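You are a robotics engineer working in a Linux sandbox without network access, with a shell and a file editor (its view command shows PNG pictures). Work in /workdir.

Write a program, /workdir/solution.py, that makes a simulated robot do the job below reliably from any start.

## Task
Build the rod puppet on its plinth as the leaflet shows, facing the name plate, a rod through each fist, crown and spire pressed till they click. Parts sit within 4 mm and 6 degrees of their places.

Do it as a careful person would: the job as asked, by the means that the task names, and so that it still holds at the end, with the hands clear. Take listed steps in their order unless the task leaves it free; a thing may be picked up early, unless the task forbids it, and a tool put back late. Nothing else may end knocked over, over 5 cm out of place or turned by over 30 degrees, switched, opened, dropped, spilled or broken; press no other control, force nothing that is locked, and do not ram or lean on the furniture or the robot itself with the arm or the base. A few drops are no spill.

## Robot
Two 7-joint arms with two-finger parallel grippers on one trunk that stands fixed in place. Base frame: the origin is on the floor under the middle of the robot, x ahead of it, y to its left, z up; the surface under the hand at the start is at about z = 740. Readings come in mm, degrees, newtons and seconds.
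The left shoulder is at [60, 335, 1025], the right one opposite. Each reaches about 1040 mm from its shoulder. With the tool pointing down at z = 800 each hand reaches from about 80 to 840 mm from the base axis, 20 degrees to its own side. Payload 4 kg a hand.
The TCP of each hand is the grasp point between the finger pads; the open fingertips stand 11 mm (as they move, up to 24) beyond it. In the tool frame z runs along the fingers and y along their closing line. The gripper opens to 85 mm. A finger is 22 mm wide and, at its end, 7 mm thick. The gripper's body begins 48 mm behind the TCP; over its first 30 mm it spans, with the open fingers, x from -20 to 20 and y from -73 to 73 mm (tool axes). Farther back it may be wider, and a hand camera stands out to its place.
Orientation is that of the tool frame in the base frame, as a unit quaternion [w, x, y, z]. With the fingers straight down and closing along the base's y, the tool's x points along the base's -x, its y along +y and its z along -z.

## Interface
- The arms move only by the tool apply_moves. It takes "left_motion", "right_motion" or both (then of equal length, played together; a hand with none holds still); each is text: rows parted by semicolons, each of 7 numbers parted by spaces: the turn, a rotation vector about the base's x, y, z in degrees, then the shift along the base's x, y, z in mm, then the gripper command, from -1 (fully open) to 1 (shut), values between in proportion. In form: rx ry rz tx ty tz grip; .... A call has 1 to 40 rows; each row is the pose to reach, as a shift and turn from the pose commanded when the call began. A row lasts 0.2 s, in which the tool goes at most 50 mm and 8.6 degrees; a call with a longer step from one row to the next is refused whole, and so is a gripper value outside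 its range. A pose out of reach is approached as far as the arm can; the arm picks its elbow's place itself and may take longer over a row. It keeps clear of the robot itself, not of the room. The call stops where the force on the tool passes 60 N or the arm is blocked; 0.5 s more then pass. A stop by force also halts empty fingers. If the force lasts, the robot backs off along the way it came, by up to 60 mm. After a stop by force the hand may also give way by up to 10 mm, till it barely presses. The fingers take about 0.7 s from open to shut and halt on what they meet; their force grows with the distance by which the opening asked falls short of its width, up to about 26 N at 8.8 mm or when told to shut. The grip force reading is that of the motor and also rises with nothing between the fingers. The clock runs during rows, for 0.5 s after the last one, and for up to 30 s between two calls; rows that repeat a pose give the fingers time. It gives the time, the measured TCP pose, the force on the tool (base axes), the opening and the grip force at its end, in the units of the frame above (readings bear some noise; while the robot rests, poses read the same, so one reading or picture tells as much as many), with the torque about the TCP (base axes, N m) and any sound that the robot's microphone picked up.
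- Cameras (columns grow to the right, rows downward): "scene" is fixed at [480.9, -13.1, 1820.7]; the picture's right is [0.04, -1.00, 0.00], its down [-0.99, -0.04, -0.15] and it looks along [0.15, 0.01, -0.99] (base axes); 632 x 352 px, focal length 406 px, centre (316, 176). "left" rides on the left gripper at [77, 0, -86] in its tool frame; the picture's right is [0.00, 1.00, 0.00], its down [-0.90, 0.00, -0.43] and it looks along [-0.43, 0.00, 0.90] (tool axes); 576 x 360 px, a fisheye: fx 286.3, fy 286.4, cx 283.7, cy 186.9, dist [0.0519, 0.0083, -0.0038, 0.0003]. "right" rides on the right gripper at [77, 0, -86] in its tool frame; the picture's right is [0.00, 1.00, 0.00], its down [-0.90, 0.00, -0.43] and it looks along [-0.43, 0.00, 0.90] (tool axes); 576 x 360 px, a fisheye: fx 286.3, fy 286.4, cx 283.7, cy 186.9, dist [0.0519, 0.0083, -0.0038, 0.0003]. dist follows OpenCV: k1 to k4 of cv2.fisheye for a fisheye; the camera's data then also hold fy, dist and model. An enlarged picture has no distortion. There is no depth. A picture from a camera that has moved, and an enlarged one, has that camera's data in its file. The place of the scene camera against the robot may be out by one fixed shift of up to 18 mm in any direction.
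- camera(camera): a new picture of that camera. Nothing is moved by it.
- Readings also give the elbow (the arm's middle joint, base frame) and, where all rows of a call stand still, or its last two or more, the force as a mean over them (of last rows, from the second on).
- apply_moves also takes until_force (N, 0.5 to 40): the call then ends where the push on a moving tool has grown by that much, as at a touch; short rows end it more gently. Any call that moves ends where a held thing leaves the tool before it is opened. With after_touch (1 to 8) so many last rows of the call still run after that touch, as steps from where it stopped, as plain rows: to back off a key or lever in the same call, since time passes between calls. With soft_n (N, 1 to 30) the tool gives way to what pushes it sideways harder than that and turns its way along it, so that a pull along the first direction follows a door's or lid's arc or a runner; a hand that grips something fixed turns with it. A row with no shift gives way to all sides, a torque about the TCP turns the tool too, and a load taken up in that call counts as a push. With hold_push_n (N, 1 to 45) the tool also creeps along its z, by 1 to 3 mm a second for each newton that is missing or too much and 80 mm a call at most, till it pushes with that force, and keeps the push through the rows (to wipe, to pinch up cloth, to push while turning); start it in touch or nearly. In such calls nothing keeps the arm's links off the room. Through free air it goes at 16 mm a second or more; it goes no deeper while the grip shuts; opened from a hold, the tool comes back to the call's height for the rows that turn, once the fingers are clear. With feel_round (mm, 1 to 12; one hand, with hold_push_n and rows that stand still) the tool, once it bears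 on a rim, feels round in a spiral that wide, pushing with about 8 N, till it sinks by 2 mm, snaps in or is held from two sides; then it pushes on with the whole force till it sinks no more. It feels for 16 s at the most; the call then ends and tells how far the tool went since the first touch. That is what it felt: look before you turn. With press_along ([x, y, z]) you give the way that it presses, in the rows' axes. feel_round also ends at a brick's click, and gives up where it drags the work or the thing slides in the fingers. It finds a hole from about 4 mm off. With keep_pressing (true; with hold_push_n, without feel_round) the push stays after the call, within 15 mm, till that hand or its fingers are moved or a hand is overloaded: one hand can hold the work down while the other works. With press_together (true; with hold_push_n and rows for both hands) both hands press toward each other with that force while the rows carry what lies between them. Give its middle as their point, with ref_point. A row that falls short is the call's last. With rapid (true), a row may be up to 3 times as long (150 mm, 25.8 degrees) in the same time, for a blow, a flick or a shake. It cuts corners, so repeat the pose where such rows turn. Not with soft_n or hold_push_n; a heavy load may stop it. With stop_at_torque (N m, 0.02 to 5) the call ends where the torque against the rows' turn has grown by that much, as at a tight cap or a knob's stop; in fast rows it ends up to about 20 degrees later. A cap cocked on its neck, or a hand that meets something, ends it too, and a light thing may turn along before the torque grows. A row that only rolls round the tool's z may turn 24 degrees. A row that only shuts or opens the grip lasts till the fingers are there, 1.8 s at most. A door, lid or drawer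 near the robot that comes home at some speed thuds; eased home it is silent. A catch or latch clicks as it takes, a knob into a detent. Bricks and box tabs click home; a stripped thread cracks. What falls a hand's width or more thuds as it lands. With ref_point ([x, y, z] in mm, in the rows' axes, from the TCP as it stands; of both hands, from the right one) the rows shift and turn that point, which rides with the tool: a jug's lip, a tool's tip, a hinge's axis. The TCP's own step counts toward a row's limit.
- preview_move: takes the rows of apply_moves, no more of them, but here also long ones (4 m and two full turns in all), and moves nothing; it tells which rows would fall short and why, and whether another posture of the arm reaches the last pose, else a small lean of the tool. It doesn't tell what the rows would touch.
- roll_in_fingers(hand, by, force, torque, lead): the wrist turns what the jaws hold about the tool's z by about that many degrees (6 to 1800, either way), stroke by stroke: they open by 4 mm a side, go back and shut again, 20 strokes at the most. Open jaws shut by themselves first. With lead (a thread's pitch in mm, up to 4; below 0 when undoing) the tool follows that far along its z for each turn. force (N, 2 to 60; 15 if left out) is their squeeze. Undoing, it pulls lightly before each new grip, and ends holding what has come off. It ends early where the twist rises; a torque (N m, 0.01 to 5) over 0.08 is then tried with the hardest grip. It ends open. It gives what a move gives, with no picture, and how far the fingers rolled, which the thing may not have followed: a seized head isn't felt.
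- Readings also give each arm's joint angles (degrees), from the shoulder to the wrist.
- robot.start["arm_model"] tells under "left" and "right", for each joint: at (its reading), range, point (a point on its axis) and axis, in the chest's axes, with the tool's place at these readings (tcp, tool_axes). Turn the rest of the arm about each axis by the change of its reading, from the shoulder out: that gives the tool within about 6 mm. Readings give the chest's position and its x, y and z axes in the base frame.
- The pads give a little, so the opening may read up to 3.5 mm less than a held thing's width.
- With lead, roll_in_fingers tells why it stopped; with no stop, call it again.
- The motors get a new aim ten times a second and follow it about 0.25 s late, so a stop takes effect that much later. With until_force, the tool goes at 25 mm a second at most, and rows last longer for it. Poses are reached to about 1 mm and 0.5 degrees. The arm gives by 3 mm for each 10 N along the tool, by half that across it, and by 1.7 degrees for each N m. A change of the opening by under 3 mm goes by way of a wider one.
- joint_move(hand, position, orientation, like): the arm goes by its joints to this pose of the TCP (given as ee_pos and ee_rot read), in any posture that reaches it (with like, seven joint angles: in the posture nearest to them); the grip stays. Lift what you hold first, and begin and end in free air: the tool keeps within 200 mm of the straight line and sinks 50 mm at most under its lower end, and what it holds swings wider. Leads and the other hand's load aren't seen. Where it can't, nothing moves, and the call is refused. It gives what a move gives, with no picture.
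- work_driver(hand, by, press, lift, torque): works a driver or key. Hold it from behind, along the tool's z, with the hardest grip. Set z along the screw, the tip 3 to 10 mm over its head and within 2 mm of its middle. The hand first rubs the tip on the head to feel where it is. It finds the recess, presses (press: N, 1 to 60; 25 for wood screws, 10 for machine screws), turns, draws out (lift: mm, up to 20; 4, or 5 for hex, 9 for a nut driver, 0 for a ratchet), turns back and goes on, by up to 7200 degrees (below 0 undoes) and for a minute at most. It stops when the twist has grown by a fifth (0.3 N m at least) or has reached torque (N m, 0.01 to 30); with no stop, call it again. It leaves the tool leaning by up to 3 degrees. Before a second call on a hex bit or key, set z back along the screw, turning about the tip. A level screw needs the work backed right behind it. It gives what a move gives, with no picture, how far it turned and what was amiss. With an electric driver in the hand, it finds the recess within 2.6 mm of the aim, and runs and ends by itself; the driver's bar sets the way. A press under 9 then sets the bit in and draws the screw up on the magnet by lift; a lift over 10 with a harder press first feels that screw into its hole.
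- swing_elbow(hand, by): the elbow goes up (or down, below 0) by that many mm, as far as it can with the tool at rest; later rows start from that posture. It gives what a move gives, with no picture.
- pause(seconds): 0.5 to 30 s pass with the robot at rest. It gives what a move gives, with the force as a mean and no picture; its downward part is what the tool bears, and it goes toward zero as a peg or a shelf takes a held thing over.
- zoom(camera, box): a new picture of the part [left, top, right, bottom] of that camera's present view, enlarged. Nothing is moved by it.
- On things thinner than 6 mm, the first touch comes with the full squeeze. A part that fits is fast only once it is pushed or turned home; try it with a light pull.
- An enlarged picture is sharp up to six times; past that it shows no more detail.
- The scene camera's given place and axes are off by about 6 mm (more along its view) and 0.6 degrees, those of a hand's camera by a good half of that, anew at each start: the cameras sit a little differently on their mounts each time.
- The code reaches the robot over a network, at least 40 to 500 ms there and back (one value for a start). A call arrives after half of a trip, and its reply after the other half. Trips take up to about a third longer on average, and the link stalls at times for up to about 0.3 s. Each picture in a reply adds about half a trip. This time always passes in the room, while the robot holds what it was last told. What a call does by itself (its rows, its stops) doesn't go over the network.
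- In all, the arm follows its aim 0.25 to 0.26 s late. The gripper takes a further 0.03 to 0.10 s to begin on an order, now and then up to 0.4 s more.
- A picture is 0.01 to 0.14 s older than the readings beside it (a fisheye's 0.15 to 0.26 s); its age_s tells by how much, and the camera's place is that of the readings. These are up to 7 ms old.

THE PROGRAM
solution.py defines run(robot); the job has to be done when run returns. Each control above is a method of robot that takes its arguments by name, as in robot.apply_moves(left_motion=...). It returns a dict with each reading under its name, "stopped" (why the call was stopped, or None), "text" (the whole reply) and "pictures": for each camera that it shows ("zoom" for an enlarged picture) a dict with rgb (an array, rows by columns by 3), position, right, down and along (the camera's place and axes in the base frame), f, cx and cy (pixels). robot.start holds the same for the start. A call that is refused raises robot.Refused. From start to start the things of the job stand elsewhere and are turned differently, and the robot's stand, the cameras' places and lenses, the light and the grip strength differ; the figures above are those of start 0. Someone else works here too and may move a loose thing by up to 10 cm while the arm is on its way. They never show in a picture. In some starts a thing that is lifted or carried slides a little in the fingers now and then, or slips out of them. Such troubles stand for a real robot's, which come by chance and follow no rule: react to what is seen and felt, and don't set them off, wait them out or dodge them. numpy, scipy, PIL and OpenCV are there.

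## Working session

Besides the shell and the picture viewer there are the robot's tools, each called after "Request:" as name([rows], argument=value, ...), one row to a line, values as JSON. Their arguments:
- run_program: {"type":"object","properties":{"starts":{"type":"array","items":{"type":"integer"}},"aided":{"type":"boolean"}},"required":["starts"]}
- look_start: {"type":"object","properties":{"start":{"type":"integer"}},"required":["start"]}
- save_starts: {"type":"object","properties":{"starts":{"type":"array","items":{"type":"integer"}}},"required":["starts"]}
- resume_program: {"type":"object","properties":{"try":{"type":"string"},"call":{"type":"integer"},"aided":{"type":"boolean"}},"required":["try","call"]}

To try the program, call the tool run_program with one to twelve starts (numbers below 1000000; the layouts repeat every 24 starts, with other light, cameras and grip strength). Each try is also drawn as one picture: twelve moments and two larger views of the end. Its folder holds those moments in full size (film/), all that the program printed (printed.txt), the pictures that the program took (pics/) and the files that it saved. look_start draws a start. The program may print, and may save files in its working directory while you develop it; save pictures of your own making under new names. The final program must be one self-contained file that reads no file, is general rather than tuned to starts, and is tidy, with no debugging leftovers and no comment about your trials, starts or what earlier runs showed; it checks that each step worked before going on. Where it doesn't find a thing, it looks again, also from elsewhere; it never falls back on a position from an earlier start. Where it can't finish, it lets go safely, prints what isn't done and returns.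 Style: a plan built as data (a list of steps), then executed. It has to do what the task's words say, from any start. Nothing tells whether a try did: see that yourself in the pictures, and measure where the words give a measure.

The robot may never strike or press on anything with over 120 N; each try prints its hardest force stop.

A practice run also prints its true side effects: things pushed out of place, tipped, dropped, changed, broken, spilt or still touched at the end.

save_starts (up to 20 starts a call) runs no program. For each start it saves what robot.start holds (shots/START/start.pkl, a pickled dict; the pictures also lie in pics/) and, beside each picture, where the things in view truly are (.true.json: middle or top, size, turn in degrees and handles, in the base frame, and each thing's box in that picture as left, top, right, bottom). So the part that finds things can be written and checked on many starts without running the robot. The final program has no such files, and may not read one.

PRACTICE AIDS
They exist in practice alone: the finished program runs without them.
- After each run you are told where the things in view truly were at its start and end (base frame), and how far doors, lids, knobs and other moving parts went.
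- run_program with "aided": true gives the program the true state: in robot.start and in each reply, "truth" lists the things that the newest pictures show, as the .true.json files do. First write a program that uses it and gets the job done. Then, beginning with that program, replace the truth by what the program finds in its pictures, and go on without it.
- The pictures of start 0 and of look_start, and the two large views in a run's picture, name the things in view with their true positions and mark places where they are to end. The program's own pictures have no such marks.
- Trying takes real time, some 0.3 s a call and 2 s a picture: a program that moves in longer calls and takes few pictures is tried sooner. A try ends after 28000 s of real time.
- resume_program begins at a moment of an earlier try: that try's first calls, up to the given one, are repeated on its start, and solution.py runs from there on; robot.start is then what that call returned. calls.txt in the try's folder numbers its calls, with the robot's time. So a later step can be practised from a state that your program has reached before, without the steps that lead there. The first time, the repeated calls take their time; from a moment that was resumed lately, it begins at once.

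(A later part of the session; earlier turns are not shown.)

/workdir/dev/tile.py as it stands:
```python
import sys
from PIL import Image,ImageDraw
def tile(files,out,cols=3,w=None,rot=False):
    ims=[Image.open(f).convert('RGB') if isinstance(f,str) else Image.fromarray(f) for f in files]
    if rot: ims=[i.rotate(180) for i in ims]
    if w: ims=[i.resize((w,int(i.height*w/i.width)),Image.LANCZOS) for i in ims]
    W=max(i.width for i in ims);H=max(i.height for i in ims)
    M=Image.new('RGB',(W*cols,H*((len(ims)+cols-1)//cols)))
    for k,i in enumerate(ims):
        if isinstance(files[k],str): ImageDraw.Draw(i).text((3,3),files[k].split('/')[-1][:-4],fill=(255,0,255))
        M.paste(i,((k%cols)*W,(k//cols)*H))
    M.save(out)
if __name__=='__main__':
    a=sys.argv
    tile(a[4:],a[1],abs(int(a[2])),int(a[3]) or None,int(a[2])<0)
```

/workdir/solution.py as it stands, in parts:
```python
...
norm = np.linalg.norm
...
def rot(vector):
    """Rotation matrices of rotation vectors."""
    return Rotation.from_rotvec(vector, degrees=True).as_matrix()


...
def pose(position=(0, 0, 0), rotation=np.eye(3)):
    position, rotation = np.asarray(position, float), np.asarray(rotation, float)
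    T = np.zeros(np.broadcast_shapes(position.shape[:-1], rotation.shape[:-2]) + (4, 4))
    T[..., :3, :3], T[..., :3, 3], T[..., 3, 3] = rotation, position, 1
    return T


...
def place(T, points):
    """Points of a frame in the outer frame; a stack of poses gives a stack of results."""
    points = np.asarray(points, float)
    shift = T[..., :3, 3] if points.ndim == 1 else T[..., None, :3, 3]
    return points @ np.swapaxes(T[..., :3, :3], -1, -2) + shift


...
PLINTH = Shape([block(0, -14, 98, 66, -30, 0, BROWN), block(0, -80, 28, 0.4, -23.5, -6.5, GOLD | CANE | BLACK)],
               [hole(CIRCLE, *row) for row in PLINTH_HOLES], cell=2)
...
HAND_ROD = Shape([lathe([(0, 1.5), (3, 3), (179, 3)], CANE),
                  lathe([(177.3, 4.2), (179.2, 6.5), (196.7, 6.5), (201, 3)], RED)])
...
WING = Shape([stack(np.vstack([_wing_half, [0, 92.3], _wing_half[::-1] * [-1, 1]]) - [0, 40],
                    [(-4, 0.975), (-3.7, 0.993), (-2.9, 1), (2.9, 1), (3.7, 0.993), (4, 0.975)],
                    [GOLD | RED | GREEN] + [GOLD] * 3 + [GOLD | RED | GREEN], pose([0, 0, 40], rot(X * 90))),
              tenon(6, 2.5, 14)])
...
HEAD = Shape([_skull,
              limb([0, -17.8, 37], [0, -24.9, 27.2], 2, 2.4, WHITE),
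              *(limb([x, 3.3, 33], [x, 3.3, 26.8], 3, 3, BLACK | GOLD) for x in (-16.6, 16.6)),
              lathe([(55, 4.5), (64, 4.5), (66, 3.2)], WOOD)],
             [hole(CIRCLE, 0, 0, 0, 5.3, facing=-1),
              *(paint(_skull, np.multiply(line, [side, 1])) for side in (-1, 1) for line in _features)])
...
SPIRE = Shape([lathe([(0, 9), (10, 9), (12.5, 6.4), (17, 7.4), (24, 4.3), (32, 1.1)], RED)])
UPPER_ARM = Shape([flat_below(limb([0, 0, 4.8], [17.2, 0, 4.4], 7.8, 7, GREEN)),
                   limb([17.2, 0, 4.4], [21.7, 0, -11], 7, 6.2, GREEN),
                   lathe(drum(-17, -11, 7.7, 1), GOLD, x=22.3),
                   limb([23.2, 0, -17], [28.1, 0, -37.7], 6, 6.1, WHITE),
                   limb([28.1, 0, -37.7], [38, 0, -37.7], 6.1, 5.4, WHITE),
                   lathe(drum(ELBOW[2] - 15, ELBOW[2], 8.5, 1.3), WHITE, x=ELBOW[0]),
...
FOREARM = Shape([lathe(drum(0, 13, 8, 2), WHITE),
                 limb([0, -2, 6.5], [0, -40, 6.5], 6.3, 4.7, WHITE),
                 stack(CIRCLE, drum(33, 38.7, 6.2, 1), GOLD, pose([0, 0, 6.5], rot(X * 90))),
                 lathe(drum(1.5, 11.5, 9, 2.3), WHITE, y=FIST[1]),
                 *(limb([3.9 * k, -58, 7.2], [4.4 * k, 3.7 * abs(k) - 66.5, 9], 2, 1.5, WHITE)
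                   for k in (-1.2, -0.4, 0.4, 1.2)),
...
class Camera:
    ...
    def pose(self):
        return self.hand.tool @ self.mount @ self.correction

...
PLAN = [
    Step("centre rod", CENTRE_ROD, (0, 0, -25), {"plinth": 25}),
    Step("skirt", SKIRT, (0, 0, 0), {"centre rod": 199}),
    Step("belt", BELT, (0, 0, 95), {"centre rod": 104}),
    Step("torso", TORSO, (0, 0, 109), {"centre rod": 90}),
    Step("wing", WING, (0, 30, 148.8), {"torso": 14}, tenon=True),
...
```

Request:
run_program(starts=[2029,2030,2031,2032,2033,2034,2035])

```text
start 2029: the program ran to its end; ended at 2008 s after 1126 calls; force stops 0; side effects: none; picture: runs/037_start2029/film.png
truly, at the start (base frame, mm): puppet plinth middle [714.0, -76.0, 755.0], turned -118.0 degrees; centre rod middle [782.0, 136.0, 872.0], turned -124.0 degrees; carved skirt middle [596.0, 35.0, 787.0], turned 46.0 degrees; carved belt middle [641.0, 331.0, 747.0], turned 29.0 degrees; painted torso middle [805.0, 295.0, 790.0], turned -124.0 degrees; gilt back wing middle [866.0, 261.0, 799.0], turned -124.0 degrees; gilt collar middle [587.0, 147.0, 746.0], turned -7.0 degrees; white-faced head middle [735.0, 216.0, 793.0], turned -124.0 degrees; upper arm middle [712.0, -380.0, 795.0], turned -96.0 degrees; forearm middle [652.0, -228.0, 776.0], turned -96.0 degrees; hand rod middle [743.0, -237.0, 860.0], turned -96.0 degrees; upper arm middle [574.0, -339.0, 760.0], turned 89.0 degrees; forearm middle [646.0, -288.0, 776.0], turned -96.0 degrees; hand rod middle [737.0, -302.0, 860.0], turned -96.0 degrees; gilt crown middle [500.0, -134.0, 760.0], turned 48.0 degrees; crown spire middle [444.0, -285.0, 756.0], turned -45.0 degrees
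truly, at the end (base frame, mm): puppet plinth middle [714.0, -76.0, 755.0], turned -118.0 degrees; centre rod middle [727.0, -82.0, 857.0], turned -153.0 degrees; carved skirt middle [726.0, -82.0, 817.0], turned 13.0 degrees; carved belt middle [727.0, -81.0, 872.0], turned -4.0 degrees; painted torso middle [736.0, -87.0, 909.0], turned -117.0 degrees; gilt back wing middle [753.0, -95.0, 958.0], turned -118.0 degrees; gilt collar middle [726.0, -81.0, 944.0], turned -98.0 degrees; white-faced head middle [724.0, -80.0, 983.0], turned -117.0 degrees; upper arm middle [704.0, -126.0, 915.0], turned -117.0 degrees; forearm middle [669.0, -131.0, 898.0], turned -117.0 degrees; hand rod middle [716.0, 4.0, 848.0], turned -58.0 degrees; upper arm middle [750.0, -38.0, 915.0], turned 63.0 degrees; forearm middle [734.0, -6.0, 897.0], turned -117.0 degrees; hand rod middle [649.0, -122.0, 848.0], turned -73.0 degrees; gilt crown middle [727.0, -81.0, 1025.0], turned 41.0 degrees; crown spire middle [727.0, -81.0, 1052.0], turned -42.0 degrees
skirt: the skirt isn't where it was
head: the fingers didn't close on the head
The puppet is built.

start 2030: the program ran to its end; ended at 1587 s after 919 calls; force stops 0; side effects: none; picture: runs/037_start2030/film.png
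truly, at the start (base frame, mm): puppet plinth middle [687.0, -113.0, 755.0], turned -93.0 degrees; centre rod middle [789.0, 65.0, 872.0], turned -115.0 degrees; carved skirt middle [597.0, 222.0, 787.0], turned 124.0 degrees; carved belt middle [542.0, 33.0, 747.0], turned -34.0 degrees; painted torso middle [787.0, 226.0, 790.0], turned -115.0 degrees; gilt back wing middle [852.0, 201.0, 799.0], turned -115.0 degrees; gilt collar middle [868.0, 3.0, 746.0], turned 51.0 degrees; white-faced head middle [730.0, 136.0, 793.0], turned -115.0 degrees; upper arm middle [690.0, -459.0, 768.0], turned -169.0 degrees; forearm middle [556.0, -333.0, 776.0], turned -70.0 degrees; hand rod middle [642.0, -302.0, 860.0], turned -70.0 degrees; upper arm middle [603.0, -507.0, 768.0], turned 173.0 degrees; forearm middle [577.0, -389.0, 776.0], turned -70.0 degrees; hand rod middle [664.0, -363.0, 860.0], turned -70.0 degrees; gilt crown middle [483.0, -239.0, 760.0], turned -95.0 degrees; crown spire middle [472.0, -144.0, 756.0], turned 150.0 degrees
truly, at the end (base frame, mm): puppet plinth middle [687.0, -113.0, 755.0], turned -93.0 degrees; centre rod middle [701.0, -114.0, 857.0], turned -142.0 degrees; carved skirt middle [701.0, -114.0, 817.0], turned 50.0 degrees; carved belt middle [701.0, -114.0, 872.0], turned -79.0 degrees; painted torso middle [712.0, -115.0, 909.0], turned -91.0 degrees; gilt back wing middle [731.0, -115.0, 958.0], turned -93.0 degrees; gilt collar middle [701.0, -115.0, 944.0], turned 28.0 degrees; white-faced head middle [697.0, -115.0, 983.0], turned -94.0 degrees; upper arm middle [700.0, -164.0, 915.0], turned -91.0 degrees; forearm middle [675.0, -43.0, 897.0], turned -91.0 degrees; hand rod middle [650.0, -185.0, 848.0], turned -33.0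 degrees; upper arm middle [703.0, -65.0, 915.0], turned 89.0 degrees; forearm middle [672.0, -184.0, 897.0], turned -91.0 degrees; hand rod middle [654.0, -40.0, 848.0], turned -33.0 degrees; gilt crown middle [701.0, -115.0, 1025.0], turned -52.0 degrees; crown spire middle [701.0, -115.0, 1052.0], turned 147.0 degrees
The puppet is built.

start 2031: the program ran to its end; ended at 2223 s after 1249 calls; force stops 0; side effects: none; picture: runs/037_start2031/film.png
truly, at the start (base frame, mm): puppet plinth middle [568.0, -139.0, 755.0], turned -48.0 degrees; centre rod middle [817.0, 23.0, 872.0], turned -100.0 degrees; carved skirt middle [542.0, 78.0, 787.0], turned 55.0 degrees; carved belt middle [584.0, 197.0, 747.0], turned -100.0 degrees; painted torso middle [775.0, 178.0, 790.0], turned -100.0 degrees; gilt back wing middle [844.0, 171.0, 799.0], turned -100.0 degrees; gilt collar middle [733.0, 310.0, 746.0], turned 130.0 degrees; white-faced head middle [742.0, 77.0, 793.0], turned -100.0 degrees; upper arm middle [682.0, -478.0, 768.0], turned -21.0 degrees; forearm middle [657.0, -315.0, 776.0], turned -98.0 degrees; hand rod middle [747.0, -328.0, 860.0], turned -98.0 degrees; upper arm middle [589.0, -487.0, 767.0], turned 23.0 degrees; forearm middle [649.0, -375.0, 776.0], turned -98.0 degrees; hand rod middle [738.0, -393.0, 860.0], turned -98.0 degrees; gilt crown middle [532.0, -278.0, 760.0], turned -77.0 degrees; crown spire middle [488.0, -224.0, 756.0], turned 17.0 degrees
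truly, at the end (base frame, mm): puppet plinth middle [568.0, -139.0, 755.0], turned -48.0 degrees; centre rod middle [579.0, -129.0, 857.0], turned -143.0 degrees; carved skirt middle [579.0, -129.0, 817.0], turned 71.0 degrees; carved belt middle [580.0, -129.0, 872.0], turned -96.0 degrees; painted torso middle [587.0, -122.0, 909.0], turned -48.0 degrees; gilt back wing middle [602.0, -109.0, 958.0], turned -48.0 degrees; gilt collar middle [580.0, -129.0, 944.0], turned 158.0 degrees; white-faced head middle [577.0, -132.0, 983.0], turned -51.0 degrees; upper arm middle [547.0, -91.0, 915.0], turned 132.0 degrees; forearm middle [606.0, -200.0, 898.0], turned -48.0 degrees; hand rod middle [493.0, -110.0, 848.0], turned -148.0 degrees; upper arm middle [613.0, -166.0, 915.0], turned -48.0 degrees; forearm middle [511.0, -95.0, 898.0], turned -48.0 degrees; hand rod middle [589.0, -214.0, 849.0], turned -93.0 degrees; gilt crown middle [580.0, -129.0, 1025.0], turned -71.0 degrees; crown spire middle [580.0, -129.0, 1052.0], turned 5.0 degrees
centre rod: the limb tray wasn't found
collar: the collar slipped out of the fingers
left hand rod: the left hand rod slipped out of the fingers
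spire: the spire can't be made out
The puppet is built.

start 2032: the program ran to its end; ended at 1614 s after 902 calls; force stops 0; side effects: none; picture: runs/037_start2032/film.png
truly, at the start (base frame, mm): puppet plinth middle [702.0, -124.0, 755.0], turned -99.0 degrees; centre rod middle [803.0, 50.0, 872.0], turned -105.0 degrees; carved skirt middle [577.0, 63.0, 787.0], turned -84.0 degrees; carved belt middle [585.0, 239.0, 747.0], turned -111.0 degrees; painted torso middle [774.0, 208.0, 790.0], turned -105.0 degrees; gilt back wing middle [842.0, 195.0, 799.0], turned -105.0 degrees; gilt collar middle [677.0, 256.0, 746.0], turned 115.0 degrees; white-faced head middle [732.0, 111.0, 793.0], turned -105.0 degrees; upper arm middle [666.0, -513.0, 768.0], turned -51.0 degrees; forearm middle [636.0, -352.0, 776.0], turned -106.0 degrees; hand rod middle [724.0, -377.0, 860.0], turned -106.0 degrees; upper arm middle [591.0, -490.0, 795.0], turned -106.0 degrees; forearm middle [619.0, -410.0, 776.0], turned -106.0 degrees; hand rod middle [705.0, -440.0, 860.0], turned -106.0 degrees; gilt crown middle [517.0, -10.0, 760.0], turned 149.0 degrees; crown spire middle [471.0, -256.0, 756.0], turned 163.0 degrees
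truly, at the end (base frame, mm): puppet plinth middle [702.0, -124.0, 755.0], turned -99.0 degrees; centre rod middle [716.0, -126.0, 857.0], turned -110.0 degrees; carved skirt middle [715.0, -126.0, 817.0], turned -119.0 degrees; carved belt middle [715.0, -125.0, 872.0], turned 176.0 degrees; painted torso middle [726.0, -127.0, 909.0], turned -98.0 degrees; gilt back wing middle [745.0, -129.0, 958.0], turned -98.0 degrees; gilt collar middle [715.0, -125.0, 944.0], turned 179.0 degrees; white-faced head middle [712.0, -124.0, 983.0], turned -97.0 degrees; upper arm middle [723.0, -76.0, 915.0], turned 82.0 degrees; forearm middle [678.0, -191.0, 898.0], turned -98.0 degrees; hand rod middle [657.0, -189.0, 848.0], turned -85.0 degrees; upper arm middle [709.0, -174.0, 915.0], turned -98.0 degrees; forearm middle [698.0, -51.0, 897.0], turned -98.0 degrees; hand rod middle [676.0, -49.0, 848.0], turned -69.0 degrees; gilt crown middle [716.0, -125.0, 1025.0], turned -129.0 degrees; crown spire middle [716.0, -125.0, 1052.0], turned 133.0 degrees
The puppet is built.

start 2033: the program ran to its end; ended at 2077 s after 1176 calls; force stops 0; side effects: none; picture: runs/037_start2033/film.png
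truly, at the start (base frame, mm): puppet plinth middle [665.0, -60.0, 755.0], turned 64.0 degrees; centre rod middle [818.0, 166.0, 872.0], turned -74.0 degrees; carved skirt middle [537.0, 52.0, 787.0], turned -137.0 degrees; carved belt middle [607.0, 101.0, 747.0], turned 103.0 degrees; painted torso middle [712.0, 286.0, 790.0], turned -74.0 degrees; gilt back wing middle [777.0, 311.0, 799.0], turned -74.0 degrees; gilt collar middle [581.0, 178.0, 746.0], turned 136.0 degrees; white-faced head middle [727.0, 181.0, 793.0], turned -74.0 degrees; upper arm middle [725.0, -407.0, 768.0], turned -31.0 degrees; forearm middle [658.0, -311.0, 776.0], turned -90.0 degrees; hand rod middle [750.0, -310.0, 860.0], turned -90.0 degrees; upper arm middle [730.0, -469.0, 768.0], turned 148.0 degrees; forearm middle [633.0, -369.0, 766.0], turned -146.0 degrees; hand rod middle [750.0, -375.0, 860.0], turned -90.0 degrees; gilt crown middle [484.0, -283.0, 760.0], turned 75.0 degrees; crown spire middle [539.0, -160.0, 756.0], turned -123.0 degrees
truly, at the end (base frame, mm): puppet plinth middle [665.0, -60.0, 755.0], turned 64.0 degrees; centre rod middle [653.0, -53.0, 857.0], turned -105.0 degrees; carved skirt middle [653.0, -54.0, 817.0], turned -180.0 degrees; carved belt middle [652.0, -53.0, 872.0], turned 115.0 degrees; painted torso middle [643.0, -49.0, 909.0], turned 65.0 degrees; gilt back wing middle [625.0, -41.0, 958.0], turned 64.0 degrees; gilt collar middle [653.0, -53.0, 944.0], turned 33.0 degrees; white-faced head middle [656.0, -55.0, 983.0], turned 63.0 degrees; upper arm middle [673.0, -8.0, 915.0], turned 65.0 degrees; forearm middle [648.0, -129.0, 897.0], turned 65.0 degrees; hand rod middle [729.0, -11.0, 848.0], turned -71.0 degrees; upper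 arm middle [631.0, -98.0, 915.0], turned -115.0 degrees; forearm middle [708.0, -1.0, 898.0], turned 65.0 degrees; hand rod middle [668.0, -138.0, 848.0], turned -71.0 degrees; gilt crown middle [652.0, -53.0, 1025.0], turned 112.0 degrees; crown spire middle [652.0, -53.0, 1052.0], turned -172.0 degrees
belt: the belt wasn't found
The puppet is built.

start 2034: the program ran to its end; ended at 2017 s after 957 calls; force stops 0; side effects: none; picture: runs/037_start2034/film.png
truly, at the start (base frame, mm): puppet plinth middle [695.0, -54.0, 755.0], turned -111.0 degrees; centre rod middle [746.0, 160.0, 872.0], turned -113.0 degrees; carved skirt middle [504.0, -122.0, 787.0], turned -75.0 degrees; carved belt middle [628.0, 101.0, 747.0], turned -138.0 degrees; painted torso middle [739.0, 320.0, 790.0], turned -113.0 degrees; gilt back wing middle [805.0, 298.0, 799.0], turned -113.0 degrees; gilt collar middle [647.0, 401.0, 746.0], turned 2.0 degrees; white-faced head middle [684.0, 229.0, 793.0], turned -113.0 degrees; upper arm middle [710.0, -400.0, 795.0], turned -114.0 degrees; forearm middle [700.0, -238.0, 776.0], turned -114.0 degrees; hand rod middle [784.0, -274.0, 860.0], turned -114.0 degrees; upper arm middle [619.0, -383.0, 768.0], turned 125.0 degrees; forearm middle [676.0, -293.0, 776.0], turned -114.0 degrees; hand rod middle [758.0, -334.0, 860.0], turned -114.0 degrees; gilt crown middle [514.0, -251.0, 760.0], turned 84.0 degrees; crown spire middle [498.0, -384.0, 756.0], turned -155.0 degrees
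truly, at the end (base frame, mm): puppet plinth middle [695.0, -54.0, 755.0], turned -111.0 degrees; centre rod middle [708.0, -58.0, 857.0], turned -145.0 degrees; carved skirt middle [708.0, -59.0, 817.0], turned -38.0 degrees; carved belt middle [708.0, -58.0, 872.0], turned -164.0 degrees; painted torso middle [718.0, -62.0, 909.0], turned -111.0 degrees; gilt back wing middle [736.0, -68.0, 958.0], turned -111.0 degrees; gilt collar middle [708.0, -58.0, 944.0], turned 19.0 degrees; white-faced head middle [705.0, -57.0, 983.0], turned -111.0 degrees; upper arm middle [690.0, -104.0, 915.0], turned -111.0 degrees; forearm middle [656.0, -114.0, 897.0], turned -111.0 degrees; hand rod middle [686.0, 26.0, 849.0], turned -117.0 degrees; upper arm middle [726.0, -12.0, 915.0], turned 69.0 degrees; forearm middle [707.0, 18.0, 897.0], turned -111.0 degrees; hand rod middle [635.0, -107.0, 848.0], turned -84.0 degrees; gilt crown middle [709.0, -58.0, 1025.0], turned 133.0 degrees; crown spire middle [709.0, -58.0, 1052.0], turned -99.0 degrees
The puppet is built.

start 2035: the program ran to its end; ended at 1983 s after 1006 calls; force stops 0; side effects: none; picture: runs/037_start2035/film.png
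truly, at the start (base frame, mm): puppet plinth middle [702.0, -53.0, 755.0], turned -99.0 degrees; centre rod middle [845.0, 162.0, 872.0], turned -91.0 degrees; carved skirt middle [633.0, 137.0, 787.0], turned 9.0 degrees; carved belt middle [541.0, 40.0, 747.0], turned 7.0 degrees; painted torso middle [778.0, 308.0, 790.0], turned -91.0 degrees; gilt back wing middle [847.0, 312.0, 799.0], turned -91.0 degrees; gilt collar middle [563.0, 250.0, 746.0], turned 111.0 degrees; white-faced head middle [761.0, 204.0, 793.0], turned -91.0 degrees; upper arm middle [685.0, -370.0, 768.0], turned -78.0 degrees; forearm middle [641.0, -209.0, 776.0], turned -102.0 degrees; hand rod middle [730.0, -227.0, 860.0], turned -102.0 degrees; upper arm middle [594.0, -335.0, 768.0], turned -132.0 degrees; forearm middle [629.0, -268.0, 776.0], turned -102.0 degrees; hand rod middle [717.0, -291.0, 860.0], turned -102.0 degrees; gilt crown middle [521.0, -113.0, 760.0], turned -65.0 degrees; crown spire middle [494.0, -226.0, 756.0], turned -171.0 degrees
truly, at the end (base frame, mm): puppet plinth middle [702.0, -53.0, 755.0], turned -99.0 degrees; centre rod middle [716.0, -55.0, 857.0], turned -91.0 degrees; carved skirt middle [716.0, -55.0, 817.0], turned -19.0 degrees; carved belt middle [715.0, -56.0, 872.0], turned 56.0 degrees; painted torso middle [726.0, -56.0, 909.0], turned -99.0 degrees; gilt back wing middle [745.0, -59.0, 958.0], turned -97.0 degrees; gilt collar middle [715.0, -55.0, 944.0], turned 8.0 degrees; white-faced head middle [712.0, -54.0, 983.0], turned -101.0 degrees; upper arm middle [724.0, -5.0, 915.0], turned 81.0 degrees; forearm middle [677.0, -120.0, 898.0], turned -98.0 degrees; hand rod middle [655.0, -118.0, 848.0], turned -82.0 degrees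; upper arm middle [709.0, -104.0, 915.0], turned -99.0 degrees; forearm middle [699.0, 20.0, 897.0], turned -99.0 degrees; hand rod middle [677.0, 23.0, 848.0], turned -84.0 degrees; gilt crown middle [716.0, -55.0, 1025.0], turned -122.0 degrees; crown spire middle [716.0, -55.0, 1052.0], turned -173.0 degrees
The puppet is built.
```

```bash
cd /workdir; cmp solution.py dev/final_v2.py && cmp solution.py runs/037_start2031/solution.py && echo same; cat > dev/t65.py <<'E'
from lib import *
# plinth x y turn | wing, head, spire, 2 upper arms, 2 forearms, 2 hand rods (x y)
D={2023:"691 -47 -94 734 -49 701 -47 705 -47 702 -97 708 3 672 -116 681 25 649 -114 660 28",
2024:"702 -53 -99 745 -59 712 -54 716 -54 723 -6 708 -104 677 -120 698 19 655 -119 678 23",
2025:"710 -63 -100 753 -70 719 -64 722 -65 732 -16 716 -114 684 -130 708 10 688 14 662 -127",
2026:"705 -67 -85 748 -62 715 -64 719 -64 715 -15 723 -114 696 -137 685 3 674 -139 663 2",
2027:"687 -115 -96 729 -119 695 -116 699 -116 705 -66 695 -165 679 -42 664 -183 659 -39 644 -182",
2028:"702 -124 -99 745 -131 712 -125 716 -125 708 -175 724 -77 699 -52 676 -191 678 -49 655 -187",
2044:"650 -17 -138 680 -49 656 -24 659 -27 623 -61 696 6 589 -54 692 41 679 58 574 -38",
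2029:"714 -76 -118 753 -95 724 -80 727 -81 704 -126 750 -38 669 -131 734 -6 716 4 649 -122",
2030:"687 -113 -93 731 -115 697 -115 701 -115 700 -164 703 -65 675 -43 672 -184 650 -185 654 -40",
2031:"568 -139 -48 602 -109 577 -132 580 -129 547 -91 613 -166 606 -200 511 -95 493 -110 589 -214",
2032:"702 -124 -99 745 -129 712 -124 716 -125 723 -76 709 -174 678 -191 698 -51 657 -189 676 -49",
2033:"665 -60 64 625 -41 656 -55 652 -53 673 -8 631 -98 648 -129 708 -1 729 -11 668 -138",
2034:"695 -54 -111 736 -68 705 -57 709 -58 690 -104 726 -12 656 -114 707 18 686 26 635 -107",
2035:"702 -53 -99 745 -59 712 -54 716 -55 724 -5 709 -104 677 -120 699 20 655 -118 677 23"}
S=[WING,HEAD,SPIRE,UPPER_ARM,UPPER_ARM,FOREARM,FOREARM,HAND_ROD,HAND_ROD]
for n,s in D.items():
    v=np.array(s.split(),float);R=rot(Z*v[2]);P=pose(np.r_[v[:2],755]-R@PLINTH.centre,R)
    e=[min(norm(place(P@st.seat,sh.centre)[:2]-p) for st in PLAN if st.shape is sh) for sh,p in zip(S,v[3:].reshape(-1,2))]
    print(n,np.round(e,1),round(max(e),1))
print({st.name:round(place(P@st.seat,st.shape.centre)[2],1) for st in PLAN})
E
python dev/t65.py
```

```text
same
2023 [1.5 1.8 1.  1.3 1.  2.1 0.9 2.6 0.7] 2.6
2024 [1.1 1.7 1.2 1.1 1.  2.1 1.5 0.6 0.7] 2.1
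2025 [0.9 2.7 2.  0.8 1.3 1.9 0.6 0.8 0.7] 2.7
2026 [1.5 2.6 1.8 0.6 2.  3.1 1.3 3.3 0.4] 3.3
2027 [2.1 3.6 2.2 1.4 1.8 0.6 2.1 0.7 0.9] 3.6
2028 [0.7 1.7 1.2 1.  0.6 1.6 1.8 1.7 2.5] 2.5
2044 [0.9 2.4 0.7 1.  1.  2.6 2.  0.6 1.6] 2.6
2029 [1.8 1.5 1.7 1.6 0.3 2.6 0.8 0.4 0.9] 2.6
2030 [0.3 2.1 1.3 1.5 1.8 2.8 3.8 3.2 1.3] 3.8
2031 [1.2 0.9 1.5 2.4 1.2 2.8 2.4 0.6 2.5] 2.8
2032 [2.  2.4 1.2 1.  2.2 2.8 0.6 1.7 2.6] 2.8
2033 [0.5 1.5 0.8 1.4 1.4 2.5 2.3 0.3 3.4] 3.4
2034 [1.9 1.5 1.3 2.1 0.3 2.  0.7 1.4 1.6] 2.1
2035 [1.1 1.7 0.2 0.5 1.3 2.1 0.8 0.6 1.2] 2.1
{'centre rod': np.float64(857.0), 'skirt': np.float64(817.5), 'belt': np.float64(872.0), 'torso': np.float64(909.0), 'wing': np.float64(958.0), 'collar': np.float64(944.5), 'left upper arm': np.float64(916.0), 'right upper arm': np.float64(916.0), 'left forearm': np.float64(901.7), 'right forearm': np.float64(901.7), 'left hand rod': np.float64(848.5), 'right hand rod': np.float64(848.5), 'head': np.float64(983.0), 'crown': np.float64(1025.5), 'spire': np.float64(1052.0)}
```

View /workdir/runs/037_start2031/film.png

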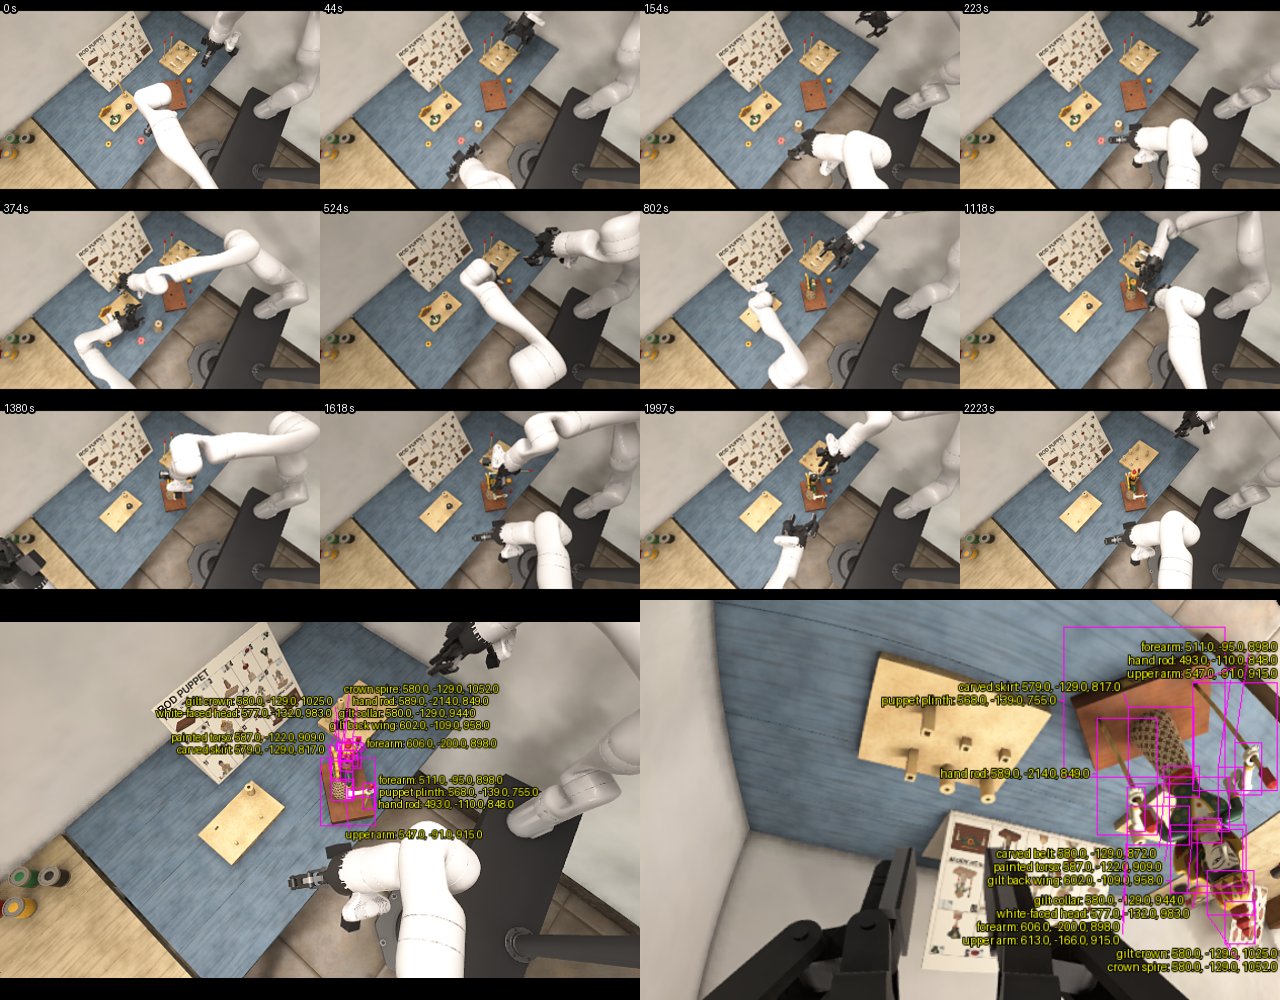

